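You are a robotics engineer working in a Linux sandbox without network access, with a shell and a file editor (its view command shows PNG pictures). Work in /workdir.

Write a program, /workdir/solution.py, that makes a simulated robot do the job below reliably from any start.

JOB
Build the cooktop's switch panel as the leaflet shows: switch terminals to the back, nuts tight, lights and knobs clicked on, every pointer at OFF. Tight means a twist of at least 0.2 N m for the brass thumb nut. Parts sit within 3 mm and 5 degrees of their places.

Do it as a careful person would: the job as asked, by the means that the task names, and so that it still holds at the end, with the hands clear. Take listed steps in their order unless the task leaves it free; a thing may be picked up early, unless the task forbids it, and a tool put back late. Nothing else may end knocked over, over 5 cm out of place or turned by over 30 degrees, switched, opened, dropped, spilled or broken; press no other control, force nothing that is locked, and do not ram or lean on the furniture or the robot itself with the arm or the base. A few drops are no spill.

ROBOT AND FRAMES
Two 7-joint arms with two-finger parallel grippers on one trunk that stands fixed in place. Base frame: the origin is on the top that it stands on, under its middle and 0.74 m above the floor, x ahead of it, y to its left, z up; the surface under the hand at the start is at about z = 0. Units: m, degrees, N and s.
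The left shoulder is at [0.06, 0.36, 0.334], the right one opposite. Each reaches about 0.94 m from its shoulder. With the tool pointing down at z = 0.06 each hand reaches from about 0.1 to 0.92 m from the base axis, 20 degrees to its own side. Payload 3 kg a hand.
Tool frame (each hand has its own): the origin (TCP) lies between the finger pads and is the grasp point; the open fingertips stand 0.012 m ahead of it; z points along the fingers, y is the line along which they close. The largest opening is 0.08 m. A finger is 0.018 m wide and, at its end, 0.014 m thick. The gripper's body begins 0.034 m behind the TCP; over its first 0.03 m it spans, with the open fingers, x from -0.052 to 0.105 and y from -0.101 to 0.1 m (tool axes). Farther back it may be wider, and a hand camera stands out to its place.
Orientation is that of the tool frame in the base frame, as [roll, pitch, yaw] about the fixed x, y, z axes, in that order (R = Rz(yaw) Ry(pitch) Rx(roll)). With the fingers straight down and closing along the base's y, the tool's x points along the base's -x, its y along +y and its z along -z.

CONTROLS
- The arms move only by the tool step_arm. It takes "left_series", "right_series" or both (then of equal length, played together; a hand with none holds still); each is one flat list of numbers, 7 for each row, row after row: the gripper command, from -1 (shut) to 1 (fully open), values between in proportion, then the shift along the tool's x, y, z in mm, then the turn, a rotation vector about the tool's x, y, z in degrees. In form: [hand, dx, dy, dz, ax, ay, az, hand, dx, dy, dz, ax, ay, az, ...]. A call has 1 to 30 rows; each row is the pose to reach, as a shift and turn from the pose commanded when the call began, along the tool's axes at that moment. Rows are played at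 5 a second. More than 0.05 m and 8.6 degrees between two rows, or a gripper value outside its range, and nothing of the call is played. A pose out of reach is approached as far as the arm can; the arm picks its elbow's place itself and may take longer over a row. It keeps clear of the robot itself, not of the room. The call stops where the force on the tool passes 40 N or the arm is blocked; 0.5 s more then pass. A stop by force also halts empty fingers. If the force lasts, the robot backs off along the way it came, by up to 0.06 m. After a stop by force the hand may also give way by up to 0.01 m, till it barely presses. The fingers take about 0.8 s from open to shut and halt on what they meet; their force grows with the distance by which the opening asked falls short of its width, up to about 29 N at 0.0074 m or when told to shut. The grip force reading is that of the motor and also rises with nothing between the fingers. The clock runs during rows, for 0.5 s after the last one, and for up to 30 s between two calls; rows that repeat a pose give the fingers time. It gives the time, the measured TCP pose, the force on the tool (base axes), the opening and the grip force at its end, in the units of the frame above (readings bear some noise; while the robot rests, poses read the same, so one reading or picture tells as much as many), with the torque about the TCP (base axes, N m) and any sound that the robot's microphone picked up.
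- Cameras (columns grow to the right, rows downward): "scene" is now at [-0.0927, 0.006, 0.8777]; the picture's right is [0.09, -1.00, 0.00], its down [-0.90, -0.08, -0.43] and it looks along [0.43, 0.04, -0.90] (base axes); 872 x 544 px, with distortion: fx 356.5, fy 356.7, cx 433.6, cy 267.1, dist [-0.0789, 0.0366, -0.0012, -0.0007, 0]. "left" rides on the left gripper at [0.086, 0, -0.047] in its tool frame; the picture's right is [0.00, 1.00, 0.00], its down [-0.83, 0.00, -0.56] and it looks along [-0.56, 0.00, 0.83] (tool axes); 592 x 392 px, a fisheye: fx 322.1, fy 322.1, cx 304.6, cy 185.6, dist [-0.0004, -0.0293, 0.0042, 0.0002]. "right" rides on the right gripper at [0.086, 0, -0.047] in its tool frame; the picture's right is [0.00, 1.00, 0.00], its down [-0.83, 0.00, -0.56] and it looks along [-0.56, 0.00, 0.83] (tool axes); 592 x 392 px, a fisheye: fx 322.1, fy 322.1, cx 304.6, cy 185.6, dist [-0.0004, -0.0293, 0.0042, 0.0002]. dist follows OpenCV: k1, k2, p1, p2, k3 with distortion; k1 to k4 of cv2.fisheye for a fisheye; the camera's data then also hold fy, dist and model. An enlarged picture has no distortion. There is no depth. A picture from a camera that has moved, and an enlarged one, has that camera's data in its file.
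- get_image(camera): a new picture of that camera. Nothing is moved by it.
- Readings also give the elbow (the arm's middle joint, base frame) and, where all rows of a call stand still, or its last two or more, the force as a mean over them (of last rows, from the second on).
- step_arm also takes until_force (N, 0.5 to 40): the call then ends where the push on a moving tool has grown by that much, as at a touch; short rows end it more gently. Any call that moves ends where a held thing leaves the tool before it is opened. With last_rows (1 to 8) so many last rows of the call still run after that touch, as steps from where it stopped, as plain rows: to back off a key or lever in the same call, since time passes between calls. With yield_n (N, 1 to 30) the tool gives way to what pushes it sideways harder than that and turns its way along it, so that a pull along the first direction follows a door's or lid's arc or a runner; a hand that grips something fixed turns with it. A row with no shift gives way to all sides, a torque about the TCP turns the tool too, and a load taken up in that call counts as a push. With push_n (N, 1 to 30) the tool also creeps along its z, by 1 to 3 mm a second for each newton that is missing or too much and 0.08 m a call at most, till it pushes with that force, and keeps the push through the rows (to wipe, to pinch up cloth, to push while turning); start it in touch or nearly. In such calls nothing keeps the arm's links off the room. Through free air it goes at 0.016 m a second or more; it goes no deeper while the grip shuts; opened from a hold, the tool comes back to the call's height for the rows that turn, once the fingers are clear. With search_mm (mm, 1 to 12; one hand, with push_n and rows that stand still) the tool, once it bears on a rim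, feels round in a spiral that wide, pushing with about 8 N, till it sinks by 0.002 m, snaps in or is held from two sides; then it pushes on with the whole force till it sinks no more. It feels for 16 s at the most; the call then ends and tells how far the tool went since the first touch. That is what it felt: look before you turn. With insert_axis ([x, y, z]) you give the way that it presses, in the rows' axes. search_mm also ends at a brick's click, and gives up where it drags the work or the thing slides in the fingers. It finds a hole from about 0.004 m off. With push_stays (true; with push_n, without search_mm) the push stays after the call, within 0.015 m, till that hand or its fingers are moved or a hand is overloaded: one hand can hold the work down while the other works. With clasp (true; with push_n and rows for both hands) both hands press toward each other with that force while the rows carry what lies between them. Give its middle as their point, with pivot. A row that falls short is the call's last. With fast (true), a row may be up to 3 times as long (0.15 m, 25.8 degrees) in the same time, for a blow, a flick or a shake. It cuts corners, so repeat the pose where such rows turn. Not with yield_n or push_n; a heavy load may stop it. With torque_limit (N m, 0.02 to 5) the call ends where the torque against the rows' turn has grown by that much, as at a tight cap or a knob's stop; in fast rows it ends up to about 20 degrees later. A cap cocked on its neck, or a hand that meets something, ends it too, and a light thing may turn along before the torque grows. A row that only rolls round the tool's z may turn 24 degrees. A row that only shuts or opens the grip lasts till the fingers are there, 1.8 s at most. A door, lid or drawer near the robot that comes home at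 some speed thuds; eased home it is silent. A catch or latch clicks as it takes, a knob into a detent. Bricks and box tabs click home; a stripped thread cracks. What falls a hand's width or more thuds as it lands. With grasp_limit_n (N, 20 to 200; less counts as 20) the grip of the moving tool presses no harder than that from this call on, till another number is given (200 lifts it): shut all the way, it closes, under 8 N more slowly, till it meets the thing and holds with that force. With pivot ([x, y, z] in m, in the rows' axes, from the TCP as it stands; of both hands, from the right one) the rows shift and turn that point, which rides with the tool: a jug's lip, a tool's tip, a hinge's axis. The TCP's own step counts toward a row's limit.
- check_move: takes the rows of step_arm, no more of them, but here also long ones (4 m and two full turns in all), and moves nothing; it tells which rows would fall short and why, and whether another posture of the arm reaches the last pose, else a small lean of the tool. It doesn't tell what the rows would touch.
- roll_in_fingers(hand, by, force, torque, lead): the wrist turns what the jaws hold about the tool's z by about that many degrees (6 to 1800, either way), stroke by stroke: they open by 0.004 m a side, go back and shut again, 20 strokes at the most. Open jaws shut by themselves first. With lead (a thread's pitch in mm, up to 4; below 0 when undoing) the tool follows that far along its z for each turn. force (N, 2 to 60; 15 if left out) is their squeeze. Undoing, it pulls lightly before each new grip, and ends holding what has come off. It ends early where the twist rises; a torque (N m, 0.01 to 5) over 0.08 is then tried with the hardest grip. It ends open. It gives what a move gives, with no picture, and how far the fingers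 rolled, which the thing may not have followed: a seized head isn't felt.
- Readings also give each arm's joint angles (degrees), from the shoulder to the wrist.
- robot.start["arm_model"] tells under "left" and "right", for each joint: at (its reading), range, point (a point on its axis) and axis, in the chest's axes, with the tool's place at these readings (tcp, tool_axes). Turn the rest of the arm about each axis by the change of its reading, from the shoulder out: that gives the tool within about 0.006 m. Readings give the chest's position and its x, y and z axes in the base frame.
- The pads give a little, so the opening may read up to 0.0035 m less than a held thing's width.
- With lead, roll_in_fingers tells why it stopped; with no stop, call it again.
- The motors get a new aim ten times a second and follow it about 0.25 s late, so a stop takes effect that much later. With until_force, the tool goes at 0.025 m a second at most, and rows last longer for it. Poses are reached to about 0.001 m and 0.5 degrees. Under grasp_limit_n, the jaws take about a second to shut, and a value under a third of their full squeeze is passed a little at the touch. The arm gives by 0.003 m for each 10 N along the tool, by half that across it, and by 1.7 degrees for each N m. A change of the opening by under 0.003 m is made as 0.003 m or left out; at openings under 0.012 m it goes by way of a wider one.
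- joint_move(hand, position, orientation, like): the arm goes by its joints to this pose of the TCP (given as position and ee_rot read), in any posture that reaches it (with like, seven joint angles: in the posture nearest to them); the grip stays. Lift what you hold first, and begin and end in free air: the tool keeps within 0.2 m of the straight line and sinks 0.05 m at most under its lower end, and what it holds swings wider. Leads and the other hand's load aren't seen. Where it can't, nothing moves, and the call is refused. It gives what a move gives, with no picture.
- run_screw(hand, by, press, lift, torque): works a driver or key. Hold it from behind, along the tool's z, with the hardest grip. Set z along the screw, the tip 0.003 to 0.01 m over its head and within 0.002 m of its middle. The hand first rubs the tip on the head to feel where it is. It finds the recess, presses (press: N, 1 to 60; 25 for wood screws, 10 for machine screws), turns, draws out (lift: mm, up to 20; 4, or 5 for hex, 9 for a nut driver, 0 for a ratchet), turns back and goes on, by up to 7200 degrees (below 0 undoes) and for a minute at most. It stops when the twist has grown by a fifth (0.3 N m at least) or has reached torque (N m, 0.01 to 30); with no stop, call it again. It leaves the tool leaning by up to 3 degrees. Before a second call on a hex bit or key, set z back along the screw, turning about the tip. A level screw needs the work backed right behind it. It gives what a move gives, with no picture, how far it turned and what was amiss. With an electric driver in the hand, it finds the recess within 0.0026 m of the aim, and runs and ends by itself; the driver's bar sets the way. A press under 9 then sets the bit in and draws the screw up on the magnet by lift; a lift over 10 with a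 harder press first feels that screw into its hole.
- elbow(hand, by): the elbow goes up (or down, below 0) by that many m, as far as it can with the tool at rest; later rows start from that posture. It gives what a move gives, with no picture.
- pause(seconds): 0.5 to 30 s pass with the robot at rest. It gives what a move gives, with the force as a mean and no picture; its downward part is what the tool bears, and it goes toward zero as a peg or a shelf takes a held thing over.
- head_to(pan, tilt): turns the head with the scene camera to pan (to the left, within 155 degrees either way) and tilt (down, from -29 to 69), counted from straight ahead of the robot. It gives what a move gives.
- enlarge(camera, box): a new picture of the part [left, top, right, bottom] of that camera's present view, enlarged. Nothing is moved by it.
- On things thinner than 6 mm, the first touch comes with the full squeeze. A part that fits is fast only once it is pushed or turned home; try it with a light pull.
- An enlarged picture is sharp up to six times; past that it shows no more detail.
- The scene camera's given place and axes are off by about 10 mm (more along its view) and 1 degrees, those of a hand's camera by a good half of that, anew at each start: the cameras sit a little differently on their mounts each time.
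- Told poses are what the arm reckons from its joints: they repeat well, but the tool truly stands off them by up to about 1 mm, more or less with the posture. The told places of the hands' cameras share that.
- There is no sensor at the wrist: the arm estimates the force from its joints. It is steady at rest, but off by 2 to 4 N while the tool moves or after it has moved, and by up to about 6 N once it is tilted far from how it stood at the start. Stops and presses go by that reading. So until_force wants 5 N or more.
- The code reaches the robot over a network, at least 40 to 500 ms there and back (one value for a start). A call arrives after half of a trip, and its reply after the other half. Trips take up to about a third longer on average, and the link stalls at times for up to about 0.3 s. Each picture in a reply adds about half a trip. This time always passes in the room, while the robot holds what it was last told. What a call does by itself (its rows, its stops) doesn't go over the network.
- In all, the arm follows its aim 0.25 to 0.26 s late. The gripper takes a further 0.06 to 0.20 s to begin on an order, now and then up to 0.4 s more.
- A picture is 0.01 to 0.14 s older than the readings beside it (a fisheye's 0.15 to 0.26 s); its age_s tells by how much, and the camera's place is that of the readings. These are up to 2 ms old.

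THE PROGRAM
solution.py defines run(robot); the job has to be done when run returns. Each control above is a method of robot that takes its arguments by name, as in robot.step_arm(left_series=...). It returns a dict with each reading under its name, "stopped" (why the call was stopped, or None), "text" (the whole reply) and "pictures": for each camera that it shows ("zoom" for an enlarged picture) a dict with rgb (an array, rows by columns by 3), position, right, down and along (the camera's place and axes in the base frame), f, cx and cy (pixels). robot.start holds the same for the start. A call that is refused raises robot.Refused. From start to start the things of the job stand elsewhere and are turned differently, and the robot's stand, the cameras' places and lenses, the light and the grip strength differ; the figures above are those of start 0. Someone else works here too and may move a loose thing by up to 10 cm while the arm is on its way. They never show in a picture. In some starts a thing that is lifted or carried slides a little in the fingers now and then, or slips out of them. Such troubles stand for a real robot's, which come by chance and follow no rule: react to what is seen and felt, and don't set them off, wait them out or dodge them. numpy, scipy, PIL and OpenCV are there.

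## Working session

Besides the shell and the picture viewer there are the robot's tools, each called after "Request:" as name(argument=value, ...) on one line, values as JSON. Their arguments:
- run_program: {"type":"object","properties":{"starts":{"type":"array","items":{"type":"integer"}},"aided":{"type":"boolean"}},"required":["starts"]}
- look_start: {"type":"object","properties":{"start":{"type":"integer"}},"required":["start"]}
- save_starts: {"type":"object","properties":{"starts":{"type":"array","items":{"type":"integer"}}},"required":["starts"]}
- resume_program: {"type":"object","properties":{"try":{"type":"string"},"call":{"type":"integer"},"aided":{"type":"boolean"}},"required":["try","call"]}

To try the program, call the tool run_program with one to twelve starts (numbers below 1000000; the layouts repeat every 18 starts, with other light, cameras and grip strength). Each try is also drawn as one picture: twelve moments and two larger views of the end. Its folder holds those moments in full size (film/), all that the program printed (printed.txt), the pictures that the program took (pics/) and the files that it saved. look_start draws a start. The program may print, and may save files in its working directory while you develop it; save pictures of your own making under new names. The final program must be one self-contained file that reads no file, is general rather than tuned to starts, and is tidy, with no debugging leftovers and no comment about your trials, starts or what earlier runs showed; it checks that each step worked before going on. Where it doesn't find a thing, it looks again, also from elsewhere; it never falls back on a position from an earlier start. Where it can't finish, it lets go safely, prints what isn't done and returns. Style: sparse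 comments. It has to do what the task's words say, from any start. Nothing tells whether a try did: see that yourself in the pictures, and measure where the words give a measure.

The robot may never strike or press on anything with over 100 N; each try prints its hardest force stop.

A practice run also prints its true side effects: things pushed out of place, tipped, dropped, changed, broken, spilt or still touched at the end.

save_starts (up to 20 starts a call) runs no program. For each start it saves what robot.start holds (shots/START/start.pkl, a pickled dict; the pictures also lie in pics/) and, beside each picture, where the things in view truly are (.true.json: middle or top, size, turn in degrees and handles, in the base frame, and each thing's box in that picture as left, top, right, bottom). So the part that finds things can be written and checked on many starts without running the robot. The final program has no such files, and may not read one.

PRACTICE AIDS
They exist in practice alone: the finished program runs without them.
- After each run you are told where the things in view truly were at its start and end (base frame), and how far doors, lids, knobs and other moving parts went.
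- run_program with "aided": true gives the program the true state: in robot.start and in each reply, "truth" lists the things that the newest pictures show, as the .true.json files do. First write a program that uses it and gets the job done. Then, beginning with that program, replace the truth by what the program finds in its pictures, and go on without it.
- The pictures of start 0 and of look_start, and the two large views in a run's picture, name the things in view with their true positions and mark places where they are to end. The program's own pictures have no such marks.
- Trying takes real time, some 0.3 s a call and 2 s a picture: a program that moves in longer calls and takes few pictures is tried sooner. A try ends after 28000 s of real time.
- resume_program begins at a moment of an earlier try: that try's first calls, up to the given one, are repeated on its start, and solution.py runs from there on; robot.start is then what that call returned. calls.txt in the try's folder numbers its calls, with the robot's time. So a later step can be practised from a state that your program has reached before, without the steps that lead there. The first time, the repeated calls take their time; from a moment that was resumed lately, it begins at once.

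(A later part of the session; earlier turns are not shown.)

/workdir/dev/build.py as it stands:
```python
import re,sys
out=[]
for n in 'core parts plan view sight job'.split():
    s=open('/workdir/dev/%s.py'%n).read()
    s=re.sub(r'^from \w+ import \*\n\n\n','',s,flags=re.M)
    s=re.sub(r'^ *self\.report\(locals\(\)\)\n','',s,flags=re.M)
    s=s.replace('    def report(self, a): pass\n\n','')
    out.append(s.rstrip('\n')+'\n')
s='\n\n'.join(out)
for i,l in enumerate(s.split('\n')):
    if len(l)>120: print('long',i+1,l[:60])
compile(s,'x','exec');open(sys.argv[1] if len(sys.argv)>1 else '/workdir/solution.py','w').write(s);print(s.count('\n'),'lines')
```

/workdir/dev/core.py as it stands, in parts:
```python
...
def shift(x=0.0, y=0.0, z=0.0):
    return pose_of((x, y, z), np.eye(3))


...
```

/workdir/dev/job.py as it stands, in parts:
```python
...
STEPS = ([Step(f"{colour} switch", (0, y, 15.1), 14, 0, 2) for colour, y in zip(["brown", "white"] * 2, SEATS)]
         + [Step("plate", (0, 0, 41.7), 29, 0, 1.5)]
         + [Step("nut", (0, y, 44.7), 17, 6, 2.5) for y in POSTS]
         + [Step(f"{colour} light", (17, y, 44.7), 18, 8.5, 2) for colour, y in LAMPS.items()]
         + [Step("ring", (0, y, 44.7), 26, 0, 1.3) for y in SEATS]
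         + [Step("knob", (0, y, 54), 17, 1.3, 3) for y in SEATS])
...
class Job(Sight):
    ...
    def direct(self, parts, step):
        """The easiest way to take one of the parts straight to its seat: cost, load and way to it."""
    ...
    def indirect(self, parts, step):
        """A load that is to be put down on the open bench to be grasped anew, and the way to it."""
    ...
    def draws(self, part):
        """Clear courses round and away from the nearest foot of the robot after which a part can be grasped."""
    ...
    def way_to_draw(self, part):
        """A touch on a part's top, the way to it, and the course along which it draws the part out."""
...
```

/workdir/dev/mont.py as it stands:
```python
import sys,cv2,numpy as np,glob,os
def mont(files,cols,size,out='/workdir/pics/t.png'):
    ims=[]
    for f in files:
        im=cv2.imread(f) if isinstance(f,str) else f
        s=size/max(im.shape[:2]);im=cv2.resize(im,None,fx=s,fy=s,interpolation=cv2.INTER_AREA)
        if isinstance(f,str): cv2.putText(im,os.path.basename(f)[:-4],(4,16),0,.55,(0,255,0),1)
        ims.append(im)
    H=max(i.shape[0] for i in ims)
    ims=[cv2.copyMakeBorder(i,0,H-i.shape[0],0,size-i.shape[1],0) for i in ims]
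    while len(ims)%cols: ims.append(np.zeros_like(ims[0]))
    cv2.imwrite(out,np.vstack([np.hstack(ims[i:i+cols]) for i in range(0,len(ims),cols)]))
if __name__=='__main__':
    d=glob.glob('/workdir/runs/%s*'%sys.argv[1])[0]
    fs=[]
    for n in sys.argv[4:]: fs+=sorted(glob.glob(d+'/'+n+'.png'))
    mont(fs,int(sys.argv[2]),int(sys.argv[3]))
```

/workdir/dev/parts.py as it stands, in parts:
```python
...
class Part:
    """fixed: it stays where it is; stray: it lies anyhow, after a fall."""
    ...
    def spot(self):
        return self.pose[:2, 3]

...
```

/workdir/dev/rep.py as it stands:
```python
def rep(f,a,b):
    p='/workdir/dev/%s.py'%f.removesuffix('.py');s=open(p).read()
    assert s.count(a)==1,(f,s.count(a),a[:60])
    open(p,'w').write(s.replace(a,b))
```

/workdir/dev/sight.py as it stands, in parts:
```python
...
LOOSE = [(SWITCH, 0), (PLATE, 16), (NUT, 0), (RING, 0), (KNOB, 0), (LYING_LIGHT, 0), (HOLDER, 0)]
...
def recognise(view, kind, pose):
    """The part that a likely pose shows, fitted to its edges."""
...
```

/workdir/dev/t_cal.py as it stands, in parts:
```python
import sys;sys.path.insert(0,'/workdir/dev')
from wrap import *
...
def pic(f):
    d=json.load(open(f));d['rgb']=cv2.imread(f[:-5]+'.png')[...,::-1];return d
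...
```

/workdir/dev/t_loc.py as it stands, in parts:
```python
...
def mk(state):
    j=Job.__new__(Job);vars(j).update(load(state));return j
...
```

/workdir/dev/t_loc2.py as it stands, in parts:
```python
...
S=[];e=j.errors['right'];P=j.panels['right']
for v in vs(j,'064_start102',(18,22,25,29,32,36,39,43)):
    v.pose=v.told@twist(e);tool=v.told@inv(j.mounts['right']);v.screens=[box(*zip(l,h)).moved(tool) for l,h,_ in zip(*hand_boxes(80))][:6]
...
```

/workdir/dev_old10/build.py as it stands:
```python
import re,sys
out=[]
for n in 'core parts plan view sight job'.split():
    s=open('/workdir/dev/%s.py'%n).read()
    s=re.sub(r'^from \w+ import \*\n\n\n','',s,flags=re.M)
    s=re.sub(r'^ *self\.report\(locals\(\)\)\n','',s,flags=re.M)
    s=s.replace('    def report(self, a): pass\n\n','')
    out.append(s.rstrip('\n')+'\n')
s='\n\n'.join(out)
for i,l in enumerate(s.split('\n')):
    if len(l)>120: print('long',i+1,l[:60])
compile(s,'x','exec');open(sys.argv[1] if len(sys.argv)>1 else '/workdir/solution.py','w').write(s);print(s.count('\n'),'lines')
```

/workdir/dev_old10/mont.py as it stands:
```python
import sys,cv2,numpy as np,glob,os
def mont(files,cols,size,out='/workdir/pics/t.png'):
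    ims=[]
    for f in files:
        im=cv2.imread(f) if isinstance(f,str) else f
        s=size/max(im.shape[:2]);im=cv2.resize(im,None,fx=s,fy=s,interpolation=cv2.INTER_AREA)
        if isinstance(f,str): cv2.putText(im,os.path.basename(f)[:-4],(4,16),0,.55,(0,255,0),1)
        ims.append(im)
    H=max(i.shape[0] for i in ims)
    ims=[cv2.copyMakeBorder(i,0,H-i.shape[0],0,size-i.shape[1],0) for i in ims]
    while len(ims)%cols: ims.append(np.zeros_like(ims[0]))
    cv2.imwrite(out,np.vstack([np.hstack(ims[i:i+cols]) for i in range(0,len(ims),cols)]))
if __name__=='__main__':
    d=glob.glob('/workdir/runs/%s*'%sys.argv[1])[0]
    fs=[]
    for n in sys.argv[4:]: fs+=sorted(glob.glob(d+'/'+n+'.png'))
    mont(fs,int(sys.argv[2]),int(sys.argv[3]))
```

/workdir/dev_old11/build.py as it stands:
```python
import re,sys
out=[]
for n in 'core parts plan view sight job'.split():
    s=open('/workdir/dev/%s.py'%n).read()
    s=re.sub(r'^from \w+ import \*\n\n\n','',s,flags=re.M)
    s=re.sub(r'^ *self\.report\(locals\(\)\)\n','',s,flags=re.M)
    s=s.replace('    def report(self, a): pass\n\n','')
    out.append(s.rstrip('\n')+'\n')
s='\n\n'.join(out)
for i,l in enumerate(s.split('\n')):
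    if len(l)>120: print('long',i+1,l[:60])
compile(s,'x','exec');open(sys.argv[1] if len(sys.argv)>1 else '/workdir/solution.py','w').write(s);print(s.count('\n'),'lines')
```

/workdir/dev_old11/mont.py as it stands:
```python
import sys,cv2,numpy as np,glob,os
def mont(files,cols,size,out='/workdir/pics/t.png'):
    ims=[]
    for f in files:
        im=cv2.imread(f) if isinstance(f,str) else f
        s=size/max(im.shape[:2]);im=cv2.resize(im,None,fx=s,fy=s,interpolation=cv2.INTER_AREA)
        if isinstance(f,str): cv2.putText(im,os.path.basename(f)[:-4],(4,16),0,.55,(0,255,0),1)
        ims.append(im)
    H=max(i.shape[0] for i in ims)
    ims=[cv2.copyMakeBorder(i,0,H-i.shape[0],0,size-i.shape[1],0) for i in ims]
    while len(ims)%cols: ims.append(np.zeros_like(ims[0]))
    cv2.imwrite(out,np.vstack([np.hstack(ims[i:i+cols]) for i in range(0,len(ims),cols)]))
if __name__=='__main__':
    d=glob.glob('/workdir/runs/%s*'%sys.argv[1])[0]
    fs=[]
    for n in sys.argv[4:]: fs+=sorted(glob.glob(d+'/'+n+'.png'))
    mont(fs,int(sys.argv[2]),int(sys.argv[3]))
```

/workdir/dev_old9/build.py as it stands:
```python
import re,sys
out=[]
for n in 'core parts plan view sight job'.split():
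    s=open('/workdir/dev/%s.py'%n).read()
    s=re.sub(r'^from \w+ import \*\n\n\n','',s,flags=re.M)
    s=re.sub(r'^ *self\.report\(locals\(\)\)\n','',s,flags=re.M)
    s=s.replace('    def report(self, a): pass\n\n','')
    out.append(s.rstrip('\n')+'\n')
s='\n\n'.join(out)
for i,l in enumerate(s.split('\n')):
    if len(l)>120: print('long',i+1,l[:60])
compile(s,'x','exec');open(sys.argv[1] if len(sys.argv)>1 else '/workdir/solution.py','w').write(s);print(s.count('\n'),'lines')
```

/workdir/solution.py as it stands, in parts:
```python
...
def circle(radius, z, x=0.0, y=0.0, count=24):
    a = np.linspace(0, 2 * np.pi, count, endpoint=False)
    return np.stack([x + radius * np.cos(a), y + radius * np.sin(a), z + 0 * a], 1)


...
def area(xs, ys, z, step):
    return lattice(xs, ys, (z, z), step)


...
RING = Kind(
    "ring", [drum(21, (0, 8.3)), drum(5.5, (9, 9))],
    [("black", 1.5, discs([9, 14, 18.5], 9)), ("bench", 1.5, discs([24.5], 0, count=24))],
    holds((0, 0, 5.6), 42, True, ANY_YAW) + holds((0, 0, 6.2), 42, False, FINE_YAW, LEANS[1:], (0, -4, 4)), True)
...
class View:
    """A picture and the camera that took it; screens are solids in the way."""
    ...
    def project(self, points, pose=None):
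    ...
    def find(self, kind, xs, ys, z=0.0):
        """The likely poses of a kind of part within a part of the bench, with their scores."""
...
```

View /workdir/runs/071_start113/film.png

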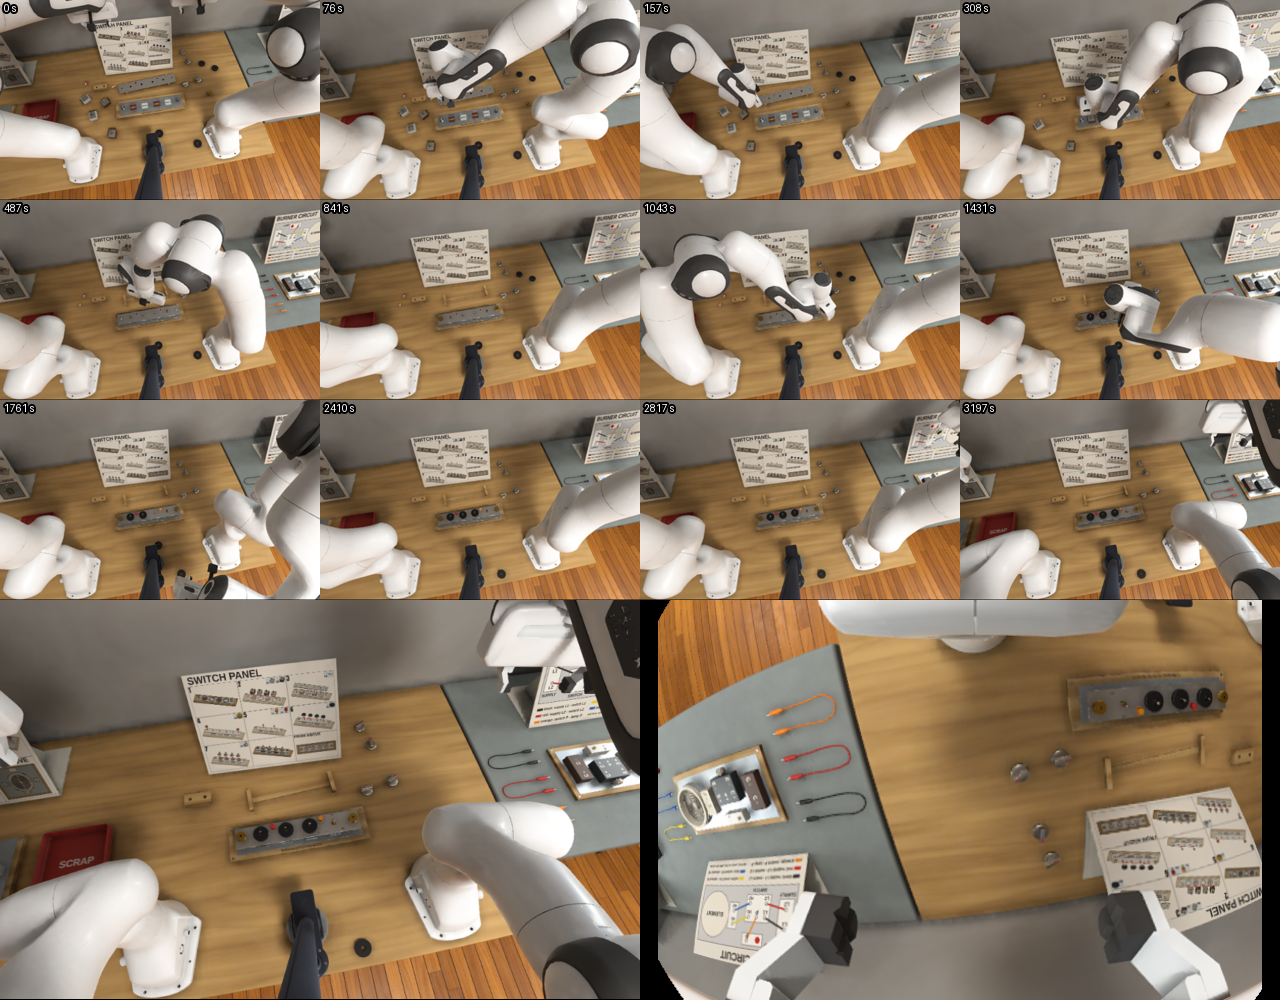

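```bash
cd /workdir; stat -c '%y %n' runs/071_start*/solution.py runs/071_start*/film.png | cut -c12-19,36-; cat > /tmp/e.py <<'E'
import sys;sys.path.insert(0,'/workdir/dev')
from t_cal import *
import mont
ims=[]
for run,n,px in (('071_start113','1236',254),('071_start113','1238',254),('071_start113','1240',254),('064_start102','227',304),('064_start102','229',304),('064_start102','231',304)):
    v=View(pic('/workdir/runs/%s/pics/%s_zoom.json'%(run,n)));im=np.ascontiguousarray(v.rgb[...,::-1])
    print(run,n,[(round(s,2),p[:2,3].round()) for s,p in v.find(RING,(-200,250),(-400,400)) if s>.2])
    for x,col in ((-300,(0,0,255)),(-350,(0,255,0)),(-400,(255,0,0))):
        for p in v.project(area((px+x,px+x),(-700,600),0,8)): cv2.circle(im,tuple(p.astype(int)),1,col,-1)
    ims.append(im)
mont.mont(ims,3,480)
E
python /tmp/e.py
```

```text
04:34:32 runs/071_start108/solution.py
04:34:32 runs/071_start109/solution.py
04:34:32 runs/071_start110/solution.py
04:34:49 runs/071_start111/solution.py
04:34:32 runs/071_start112/solution.py
04:34:47 runs/071_start113/solution.py
00:00:00 runs/071_start108/film.png
00:00:00 runs/071_start109/film.png
00:00:00 runs/071_start110/film.png
00:00:00 runs/071_start111/film.png
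00:00:00 runs/071_start112/film.png
00:00:00 runs/071_start113/film.png
071_start113 1236 [(np.float64(1.0), array([ -68., -127.])), (np.float64(0.36), array([ 77., -10.])), (np.float64(0.24), array([-81., -28.])), (np.float64(0.23), array([ 241., -178.])), (np.float64(0.23), array([240., 141.]))]
071_start113 1238 [(np.float64(0.35), array([ 77., -11.])), (np.float64(0.23), array([239., 143.])), (np.float64(0.22), array([-77., -25.]))]
071_start113 1240 [(np.float64(1.0), array([ -68., -127.])), (np.float64(0.23), array([ 241., -178.])), (np.float64(0.22), array([-62., -21.]))]
064_start102 227 [(np.float64(1.0), array([ 236., -335.])), (np.float64(1.0), array([117., -66.])), (np.float64(1.0), array([ 199., -242.])), (np.float64(0.37), array([77.,  4.]))]
064_start102 229 [(np.float64(0.36), array([ 78., -18.])), (np.float64(0.35), array([121., -59.]))]
064_start102 231 [(np.float64(1.0), array([ 236., -336.])), (np.float64(1.0), array([117., -66.])), (np.float64(1.0), array([ 199., -242.])), (np.float64(0.37), array([77.,  3.]))]
```

View /workdir/pics/t.png

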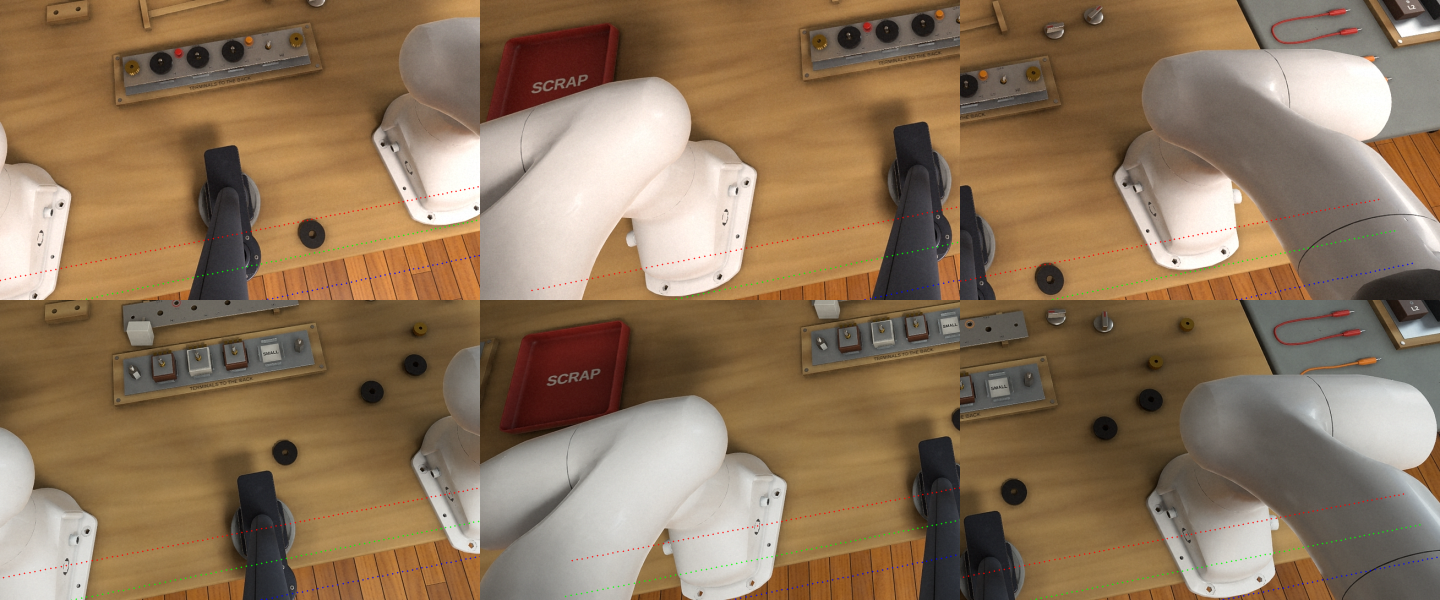

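```bash
cd /workdir; python - <<'E'
import sys;sys.path.insert(0,'/workdir/dev')
from rep import rep
rep('plan','''# In the panel's frame: the work area, the wall and the neighbouring work places, the scrap tray.
WORK_X, WORK_Y = (-270, 440), (-600, 480)
''','''# In the panel's frame: the bench's front edge, the work area, the wall and the neighbouring places, the scrap tray.
FRONT, WORK_X, WORK_Y = -370, (-270, 440), (-600, 480)
''')
rep('sight','return (WORK_X[0] - 30 < x < WORK_X[1] + 50','return (FRONT + 10 < x < WORK_X[1] + 50')
rep('job','''            if things.query([(move @ start)[:2, 3] for move in course[1:]])[0].min() > part.kind.half[0] + 5:
''','''            if (things.query([(move @ start)[:2, 3] for move in course[1:]])[0].min() > part.kind.half[0] + 5
                    and (inv(self.panel.pose) @ course[-1] @ start)[0, 3] > FRONT + 40):
''')
E
grep -l "" runs/*_start5/log.txt runs/*_start23/log.txt runs/*_start41/log.txt 2>/dev/null | xargs grep -h "DRAW\|PICK ring" | cut -c1-130 | tail -14; ls runs/*_start5/state_*.pkl runs/*_start23/state_*.pkl | tail -30 | tr '\n' ' '
cat > /tmp/f.py <<'E'
import sys;sys.path.insert(0,'/workdir/dev')
from t_loc import *
f=sorted(glob.glob('/workdir/runs/*_start5/state_12.pkl')+glob.glob('/workdir/runs/*_start23/state_12.pkl'))[-1];print(f)
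j=mk(f);j.barred=[];j.parts=[p for p in j.parts if p.fixed or p.kind is not RING]
for xy in ((-68,-127),(3,-225)):
    p=Part(RING,shift(*xy));j.parts.append(p);t=time.time()
    c,l,w=j.direct([p],STEPS[12]);print(xy,'direct',c,l and l.arm.side)
    if not l:
        l,w=j.indirect([p],STEPS[12]);print('indirect',l and (l.arm.side,w.cost))
    if not l:
        print([(c[-1]@p.pose)[:2,3].round() for c in j.draws(p)]);l,w,c=j.way_to_draw(p);print('draw',l and (l.arm.side,w.cost,(c[-1]@p.pose)[:2,3]))
    j.parts.remove(p);print('%.0fs'%(time.time()-t))
E
cat > /tmp/g.py <<'E'
import sys;sys.path.insert(0,'/workdir/dev')
from t_cal import *
for run in sorted(glob.glob('/workdir/runs/064_*')+glob.glob('/workdir/runs/071_*')):
    px=254 if run.endswith('113') else 304;out=[]
    F=sorted(glob.glob(run+'/pics/0[01]?_zoom.json'))[1:7]
    for f in F[1::2]:
        v=View(pic(f))
        for kind,z in LOOSE:
            for s,p in v.find(kind,(px-420,px-240),(-900,700),z):
                if s>.2 and px-360<p[0,3]<px-295:
                    q=recognise(v,kind,p);out.append((q.name,q.spot.round(),round(float(q.score),2)))
    print(run[-12:],out,flush=True)
E
export OMP_NUM_THREADS=1; timeout 200 python /tmp/f.py & timeout 200 python /tmp/g.py; wait; python dev/mont.py 071_start113 4 360 pics/817_zoom pics/825_zoom pics/844_zoom pics/861_zoom pics/913_zoom pics/916_zoom pics/922_zoom pics/939_zoom pics/953_zoom pics/960_zoom pics/966_zoom pics/974_zoom
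```

```text
[580 1223s] ## PICK ring  right [   3.98 -225.06] cost 181 ('staging', array([ 451.49, -476.33]), 'tilt 0')
[594 1282s] ## DRAW ring [   3.98 -225.06]
[594 1282s] ## DRAW ring [   3.98 -225.06]
[600 1323s] ## DRAW ring [   3.98 -225.06]
[608 1369s] ## DRAW ring [   3.98 -225.06]
[610 1391s] ## DRAW ring [   3.98 -225.06]
[621 1436s] ## DRAWN True [  -3.   -210.91]
[621 1436s] ## PICK ring  right [  -3.   -210.91] cost 101 ('staging', array([ 451.49, -476.33]), 'tilt 0')
[647 1512s] ## PICK ring  right [ 451.49 -476.33] cost 7 
[695 1624s] ## DRAW ring [ 86.81 -37.79]
[705 1657s] ## DRAWN True [ 107.63 -101.74]
[705 1657s] ## PICK ring  left [ 107.63 -101.74] cost 41 
[713 1675s] ## PICK ring  left [108.58 -99.16] cost 15 
[77 139s] ## PICK ring  right [   8.54 -216.92] cost 132 ('staging', array([ 333.57, -514.8 ]), 'tilt 0')
runs/048_start5/state_01.pkl runs/048_start5/state_02.pkl runs/048_start5/state_03.pkl runs/048_start5/state_04.pkl runs/048_start5/state_05.pkl runs/048_start5/state_06.pkl runs/048_start5/state_lost263.pkl runs/048_start5/state_lost285.pkl runs/048_start5/state_lost304.pkl runs/048_start5/state_lost323.pkl runs/048_start5/state_lost342.pkl runs/051_start5/state_00.pkl runs/051_start5/state_01.pkl runs/051_start5/state_02.pkl runs/051_start5/state_03.pkl runs/051_start5/state_04.pkl runs/051_start5/state_05.pkl runs/051_start5/state_06.pkl runs/051_start5/state_07.pkl runs/051_start5/state_08.pkl runs/051_start5/state_09.pkl runs/051_start5/state_10.pkl runs/051_start5/state_11.pkl runs/051_start5/state_12.pkl runs/051_start5/state_13.pkl runs/051_start5/state_14.pkl runs/051_start5/state_15.pkl runs/051_start5/state_16.pkl runs/051_start5/state_17.pkl runs/051_start5/state_lost670.pkl 064_start101 [('brown switch', array([-34., 298.]),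 0.09), ('brown switch', array([ -27., -284.]), 0.13)]
064_start102 [('brown switch', array([-26., 282.]), 0.07), ('holder', array([ 5., 41.]), 0.19), ('holder', array([-1., 41.]), 0.2), ('holder', array([-8., 34.]), 0.1), ('brown switch', array([-49., 504.]), 0.03), ('holder', array([-1., 41.]), 0.19), ('holder', array([-2., 41.]), 0.19)]
064_start103 [('brown switch', array([ -13., -512.]), 0.05), ('white switch', array([ -32., -317.]), 0.12), ('nut', array([ -50., -268.]), 0.1), ('ring', array([-31.,  14.]), 0.07), ('holder', array([-19.,  35.]), 0.12), ('brown switch', array([ 11., 475.]), 0.03), ('nut', array([-44., 240.]), 0.13), ('brown switch', array([ -14., -316.]), 0.1), ('brown switch', array([ -50., -530.]), 0.06), ('nut', array([ -11., -774.]), 0.11)]
064_start106 [('brown switch', array([-36., 289.]), 0.07), ('holder', array([-9., 43.]), 0.17), ('holder', array([-11.,  43.]), 0.17), ('holder', array([-23.,  35.]), 0.09), ('brown switch', array([-54., 510.]), 0.03), ('holder', array([-13.,  43.]), 0.16), ('holder', array([-10.,  45.]), 0.19)]
/workdir/runs/051_start5/state_12.pkl
(-68, -127) direct 132.223558039988 right
3s
(3, -225) direct inf None
indirect ('right', np.float64(131.5141948119544))
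16s
071_start108 [('brown switch', array([ -6., 307.]), 0.08), ('white switch', array([ -45., -299.]), 0.08), ('holder', array([ 8., 62.]), 0.18), ('holder', array([ 8., 62.]), 0.19), ('brown switch', array([-34., 540.]), 0.03), ('holder', array([11., 62.]), 0.19), ('holder', array([ 7., 65.]), 0.11), ('white switch', array([ -52., -299.]), 0.09)]
071_start109 [('brown switch', array([-35., 299.]), 0.05), ('holder', array([ 1., 45.]), 0.11), ('holder', array([ 8., 41.]), 0.12), ('brown switch', array([-47., 520.]), 0.03), ('holder', array([ 3., 45.]), 0.11), ('holder', array([ 3., 45.]), 0.11)]
071_start110 [('brown switch', array([ -53., -312.]), 0.09), ('brown switch', array([ -39., -501.]), 0.09), ('brown switch', array([ -29., -511.]), 0.02)]
071_start111 [('brown switch', array([ -27., -488.]), 0.04), ('ring', array([ -56., -504.]), 0.05), ('holder', array([-0., 61.]), 0.17), ('holder', array([-1., 61.]), 0.17), ('holder', array([11., 59.]), 0.06), ('holder', array([ 4., 52.]), 0.1), ('brown switch', array([-45., 313.]), 0.1), ('brown switch', array([  3., 521.]), 0.05), ('holder', array([ 2., 61.]), 0.17), ('holder', array([-1., 61.]), 0.18), ('brown switch', array([ -44., -293.]), 0.09), ('white switch', array([ -61., -399.]), 0.05), ('nut', array([ -19., -757.]), 0.14)]
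071_start112 [('brown switch', array([-17., 293.]), 0.06), ('holder', array([ 6., 49.]), 0.2), ('holder', array([ 5., 49.]), 0.19), ('brown switch', array([-33., 516.]), 0.03), ('holder', array([ 9., 48.]), 0.19), ('holder', array([ 9., 49.]), 0.19), ('white switch', array([ -58., -305.]), 0.07)]
071_start113 [('brown switch', array([-60., 302.]), 0.06), ('brown switch', array([ -62., -308.]), 0.12), ('ring', array([-82., -33.]), 0.11), ('brown switch', array([-47., 526.]), 0.04), ('white switch', array([-58., 298.]), 0.09), ('brown switch', array([-59., 405.]), 0.06), ('ring', array([-77., -18.]), 0.09), ('brown switch', array([ -63., -308.]), 0.12), ('white switch', array([ -60., -416.]), 0.05), ('ring', array([-62., -18.]), 0.1)]
```

View /workdir/pics/t.png

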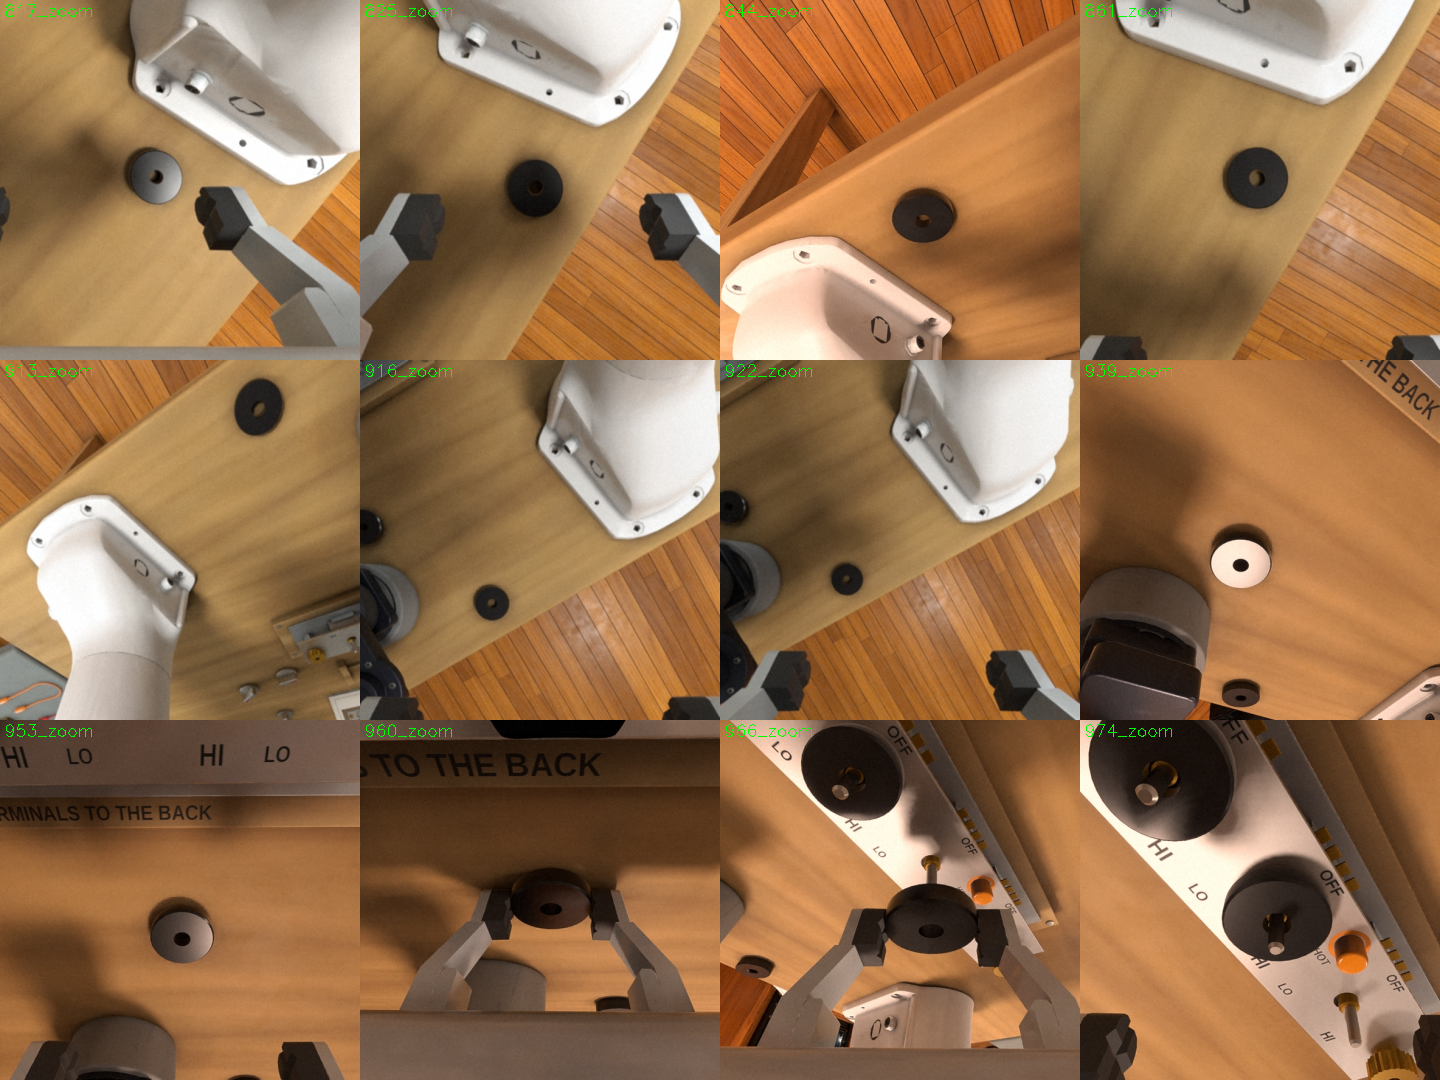

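```bash
cd /workdir; python dev/build.py; cp solution.py best_072.py; diff best_071.py solution.py; grep -n -i "trial\b\|debug\|start [0-9]\|TODO\|report(" solution.py
```

```text
2142 lines
723,724c723,724
< # In the panel's frame: the work area, the wall and the neighbouring work places, the scrap tray.
< WORK_X, WORK_Y = (-270, 440), (-600, 480)
---
> # In the panel's frame: the bench's front edge, the work area, the wall and the neighbouring places, the scrap tray.
> FRONT, WORK_X, WORK_Y = -370, (-270, 440), (-600, 480)
1329c1329
<         return (WORK_X[0] - 30 < x < WORK_X[1] + 50 and WORK_Y[0] < y < WORK_Y[1] + 80
---
>         return (FRONT + 10 < x < WORK_X[1] + 50 and WORK_Y[0] < y < WORK_Y[1] + 80
1697c1697,1698
<             if things.query([(move @ start)[:2, 3] for move in course[1:]])[0].min() > part.kind.half[0] + 5:
---
>             if (things.query([(move @ start)[:2, 3] for move in course[1:]])[0].min() > part.kind.half[0] + 5
>                     and (inv(self.panel.pose) @ course[-1] @ start)[0, 3] > FRONT + 40):
```

Request:
run_program(starts=[131,114,115,116])

```text
start 131: the program ran to its end; ended at 1758 s after 957 calls; force stops 1, the hardest at 46 N; side effects: none; picture: runs/072_start131/film.png
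truly, at the start (base frame, m): brown burner switch middle [0.126, 0.205, 0.026], turned -101.0 degrees; white burner switch middle [0.243, 0.309, 0.026], turned -81.0 degrees; brown burner switch middle [0.31, 0.234, 0.026], turned -147.0 degrees; white burner switch middle [0.347, 0.357, 0.026], turned 31.0 degrees; dial plate middle [0.393, -0.013, 0.018], turned -86.0 degrees; dial ring middle [0.088, -0.038, 0.005], turned -76.0 degrees; dial ring middle [0.486, -0.376, 0.005], turned -114.0 degrees; dial ring middle [0.439, -0.45, 0.005], turned -150.0 degrees; dial ring middle [0.003, -0.225, 0.005], turned -137.0 degrees; brass thumb nut middle [0.272, -0.366, 0.008], turned 66.0 degrees; red pilot light middle [0.462, 0.358, 0.006], turned -95.0 degrees; orange pilot light middle [0.409, 0.188, 0.007], turned -62.0 degrees; burner knob middle [0.356, -0.236, 0.012], turned 3.0 degrees; burner knob middle [0.374, -0.32, 0.012], turned -146.0 degrees; burner knob middle [0.517, -0.29, 0.012], turned -96.0 degrees; burner knob middle [0.596, -0.271, 0.012], turned 29.0 degrees
truly, at the end (base frame, m): brown burner switch middle [0.258, -0.048, 0.041], turned -90.0 degrees; white burner switch middle [0.258, -0.114, 0.041], turned -90.0 degrees; brown burner switch middle [0.258, 0.084, 0.041], turned -90.0 degrees; white burner switch middle [0.258, 0.017, 0.041], turned -90.0 degrees; dial plate middle [0.253, -0.015, 0.043], turned -90.0 degrees; dial ring middle [0.253, -0.114, 0.049], turned -17.0 degrees; dial ring middle [0.253, 0.084, 0.049], turned 6.0 degrees; dial ring middle [0.254, 0.018, 0.049], turned -60.0 degrees; dial ring middle [0.254, -0.048, 0.049], turned -76.0 degrees; brass thumb nut middle [0.253, 0.137, 0.052], turned 8.0 degrees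; brass thumb nut middle [0.253, -0.167, 0.052], turned 112.0 degrees; red pilot light middle [0.27, 0.051, 0.043], turned -21.0 degrees; orange pilot light middle [0.27, -0.081, 0.043], turned -65.0 degrees; burner knob middle [0.254, 0.084, 0.066], turned -90.0 degrees; burner knob middle [0.254, 0.017, 0.066], turned -90.0 degrees; burner knob middle [0.253, -0.114, 0.066], turned -90.0 degrees
Trying again: the white switch at +33 mm did not go in.
Trying again: a part slipped out of the fingers.
Trying again: the red light lies otherwise than thought.
Trying again: the way to the ring is not clear.
Trying again: no clear way for the right arm.
Trying again: the right arm would fall short.
Trying again: the right arm would fall short.
Trying again: the right arm would fall short.
Trying again: the right arm would fall short.
The switch panel is built.

start 114: the program ran to its end; ended at 2422 s after 847 calls; force stops 0; side effects: none; picture: runs/072_start114/film.png
truly, at the start (base frame, m): brown burner switch middle [0.195, 0.186, 0.026], turned -33.0 degrees; white burner switch middle [0.281, 0.309, 0.026], turned -124.0 degrees; brown burner switch middle [0.305, 0.238, 0.026], turned -92.0 degrees; white burner switch middle [0.393, 0.254, 0.026], turned -101.0 degrees; dial plate middle [0.413, -0.065, 0.018], turned -89.0 degrees; dial ring middle [0.075, -0.119, 0.005], turned 18.0 degrees; dial ring middle [0.127, -0.204, 0.005], turned 84.0 degrees; dial ring middle [0.379, -0.466, 0.005], turned -70.0 degrees; dial ring middle [0.514, -0.094, 0.005], turned 65.0 degrees; brass thumb nut middle [0.272, -0.526, 0.008], turned -151.0 degrees; brass thumb nut middle [0.345, -0.545, 0.008], turned -8.0 degrees; red pilot light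 middle [0.369, 0.163, 0.006], turned 171.0 degrees; orange pilot light middle [0.521, 0.122, 0.006], turned -4.0 degrees; burner knob middle [0.363, -0.325, 0.012], turned 177.0 degrees; burner knob middle [0.502, -0.425, 0.012], turned -167.0 degrees; burner knob middle [0.524, -0.279, 0.012], turned -120.0 degrees
truly, at the end (base frame, m): brown burner switch middle [0.307, 0.034, 0.041], turned -90.0 degrees; white burner switch middle [0.308, -0.164, 0.041], turned -90.0 degrees; brown burner switch middle [0.307, -0.098, 0.041], turned -90.0 degrees; white burner switch middle [0.307, -0.032, 0.041], turned -90.0 degrees; dial plate middle [0.303, -0.065, 0.043], turned -90.0 degrees; dial ring middle [0.075, -0.119, 0.005], turned 18.0 degrees; dial ring middle [0.127, -0.204, 0.005], turned 84.0 degrees; dial ring middle [0.379, -0.466, 0.005], turned -70.0 degrees; dial ring middle [0.514, -0.094, 0.005], turned 65.0 degrees; brass thumb nut middle [0.303, -0.217, 0.052], turned -136.0 degrees; brass thumb nut middle [0.303, 0.087, 0.052], turned 136.0 degrees; red pilot light middle [0.182, -0.141, 0.007], turned 10.0 degrees; orange pilot light middle [0.521, 0.122, 0.006], turned -4.0 degrees; burner knob middle [0.363, -0.325, 0.012], turned 177.0 degrees; burner knob middle [0.502, -0.425, 0.012], turned -167.0 degrees; burner knob middle [0.524, -0.279, 0.012], turned -120.0 degrees
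t clear.
Trying again: a part slipped out of the fingers.
Trying again: the red light lies otherwise than thought.
Trying again: no way was found to take the red light.
Trying again: no way was found to take the red light.
Trying again: no way was found to take the red light.
Trying again: no way was found to take the red light.
Trying again: no way was found to take the red light.
Trying again: no way was found to take the red light.
Trying again: no way was found to take the red light.
Trying again: no way was found to take the red light.
Trying again: no way was found to take the red light.
Trying again: no way was found to take the red light.
Trying again: no way was found to take the red light.
Trying again: no way was found to take the red light.
Trying again: no way was found to take the red light.
Trying again: no way was found to take the red light.
Trying again: no way was found to take the red light.
Trying again: no way was found to take the red light.
Trying again: no way was found to take the red light.
Trying again: no way was found to take the red light.
Trying again: no way was found to take the red light.
Trying again: no way was found to take the red light.
Trying again: no way was found to take the red light.
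Trying again: no way was found to take the red light.
Trying again: no way was found to take the red light.
Trying again: no way was found to take the red light.
Trying again: no way was found to take the red light.
Trying again: no way was found to take the red light.
Trying again: no way was found to take the red light.
Trying again: no way was found to take the red light.
Trying again: no way was found to take the red light.
Trying again: no way was found to take the red light.
Trying again: no way was found to take the red light.
Trying again: no way was found to take the red light.
Trying again: no way was found to take the red light.
Trying again: no way was found to take the red light.
Trying again: no way was found to take the red light.
Trying again: no way was found to take the red light.
Trying again: no way was found to take the red light.
Trying again: no way was found to take the red light.
Trying again: no way was found to take the red light.
Giving up: the red light at +66 mm could not be fitted.
Not done: the red light at +66 mm, the orange light at -66 mm, the ring at +99 mm, the ring at +33 mm, the ring at -33 mm, the ring at -99 mm, the knob at +99 mm, the knob at +33 mm, the knob at -33 mm, the knob at -99 mm.

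start 115: the program ran to its end; ended at 1479 s after 847 calls; force stops 1, the hardest at 58 N; side effects: none; picture: runs/072_start115/film.png
truly, at the start (base frame, m): brown burner switch middle [0.175, -0.083, 0.026], turned -67.0 degrees; white burner switch middle [0.234, 0.105, 0.026], turned -115.0 degrees; brown burner switch middle [0.305, 0.013, 0.026], turned -93.0 degrees; white burner switch middle [0.381, 0.117, 0.026], turned -58.0 degrees; dial plate middle [0.416, -0.257, 0.018], turned -91.0 degrees; dial ring middle [0.431, -0.741, 0.005], turned 84.0 degrees; dial ring middle [0.314, -0.533, 0.005], turned -127.0 degrees; dial ring middle [0.132, -0.501, 0.005], turned -86.0 degrees; dial ring middle [0.401, -0.503, 0.005], turned -104.0 degrees; brass thumb nut middle [0.15, -0.613, 0.008], turned -103.0 degrees; brass thumb nut middle [0.28, -0.688, 0.008], turned -146.0 degrees; red pilot light middle [0.512, -0.049, 0.006], turned -33.0 degrees; orange pilot light middle [0.533, 0.008, 0.007], turned 149.0 degrees; burner knob middle [0.512, -0.378, 0.012], turned -51.0 degrees; burner knob middle [0.429, -0.602, 0.012], turned -129.0 degrees; burner knob middle [0.466, -0.495, 0.012], turned 32.0 degrees
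truly, at the end (base frame, m): brown burner switch middle [0.307, -0.298, 0.041], turned -90.0 degrees; white burner switch middle [0.308, -0.364, 0.041], turned -90.0 degrees; brown burner switch middle [0.308, -0.166, 0.041], turned -90.0 degrees; white burner switch middle [0.308, -0.231, 0.041], turned -90.0 degrees; dial plate middle [0.304, -0.265, 0.043], turned -90.0 degrees; dial ring middle [0.303, -0.166, 0.049], turned -132.0 degrees; dial ring middle [0.303, -0.231, 0.049], turned 112.0 degrees; dial ring middle [0.304, -0.364, 0.049], turned 128.0 degrees; dial ring middle [0.303, -0.298, 0.049], turned -74.0 degrees; brass thumb nut middle [0.303, -0.417, 0.052], turned -56.0 degrees; brass thumb nut middle [0.303, -0.113, 0.052], turned 43.0 degrees; red pilot light middle [0.32, -0.199, 0.043], turned -9.0 degrees; orange pilot light middle [0.321, -0.331, 0.043], turned 8.0 degrees; burner knob middle [0.303, -0.166, 0.066], turned -90.0 degrees; burner knob middle [0.304, -0.231, 0.066], turned -90.0 degrees; burner knob middle [0.303, -0.298, 0.066], turned -90.0 degrees
Trying again: the brown switch is not where it was.
Trying again: the orange light lies otherwise than thought.
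The switch panel is built.

start 116: the program ran to its end; ended at 2171 s after 1080 calls; force stops 1, the hardest at 40 N; side effects: none; picture: runs/072_start116/film.png
truly, at the start (base frame, m): brown burner switch middle [0.169, -0.105, 0.026], turned -104.0 degrees; white burner switch middle [0.25, 0.005, 0.026], turned 178.0 degrees; brown burner switch middle [0.381, 0.023, 0.026], turned -82.0 degrees; white burner switch middle [0.253, 0.101, 0.026], turned -88.0 degrees; dial plate middle [0.443, -0.272, 0.018], turned -98.0 degrees; dial ring middle [0.178, -0.319, 0.005], turned -111.0 degrees; dial ring middle [0.479, -0.557, 0.005], turned -49.0 degrees; dial ring middle [0.125, -0.492, 0.005], turned 46.0 degrees; dial ring middle [0.146, -0.68, 0.005], turned 92.0 degrees; brass thumb nut middle [0.272, -0.69, 0.008], turned -109.0 degrees; brass thumb nut middle [0.456, -0.739, 0.008], turned -107.0 degrees; red pilot light middle [0.529, 0.092, 0.006], turned -22.0 degrees; orange pilot light middle [0.507, -0.022, 0.007], turned 9.0 degrees; burner knob middle [0.409, -0.525, 0.012], turned -58.0 degrees; burner knob middle [0.565, -0.503, 0.012], turned -122.0 degrees; burner knob middle [0.659, -0.494, 0.012], turned 71.0 degrees
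truly, at the end (base frame, m): brown burner switch middle [0.307, -0.298, 0.041], turned -90.0 degrees; white burner switch middle [0.307, -0.364, 0.041], turned -90.0 degrees; brown burner switch middle [0.308, -0.166, 0.041], turned -90.0 degrees; white burner switch middle [0.307, -0.232, 0.041], turned -90.0 degrees; dial plate middle [0.303, -0.265, 0.043], turned -90.0 degrees; dial ring middle [0.303, -0.166, 0.049], turned -156.0 degrees; dial ring middle [0.303, -0.232, 0.049], turned -18.0 degrees; dial ring middle [0.303, -0.364, 0.049], turned 106.0 degrees; dial ring middle [0.303, -0.298, 0.049], turned 92.0 degrees; brass thumb nut middle [0.303, -0.417, 0.052], turned 62.0 degrees; brass thumb nut middle [0.303, -0.113, 0.052], turned 46.0 degrees; red pilot light middle [0.32, -0.199, 0.043], turned 11.0 degrees; orange pilot light middle [0.32, -0.331, 0.043], turned 15.0 degrees; burner knob middle [0.303, -0.166, 0.066], turned -90.0 degrees; burner knob middle [0.303, -0.298, 0.066], turned -90.0 degrees; burner knob middle [0.303, -0.364, 0.066], turned -90.0 degrees
Trying again: the white switch at -99 mm did not go in.
Trying again: a part slipped out of the fingers.
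Trying again: the orange light lies otherwise than thought.
Trying again: the right arm was stopped on its way.
Trying again: the knob sits askew in the fingers.
Trying again: the knob is not where it was.
Trying again: the knob is not where it was.
Trying again: the knob is not where it was.
Trying again: the knob is not where it was.
Trying again: the knob is not where it was.
The switch panel is built.
```

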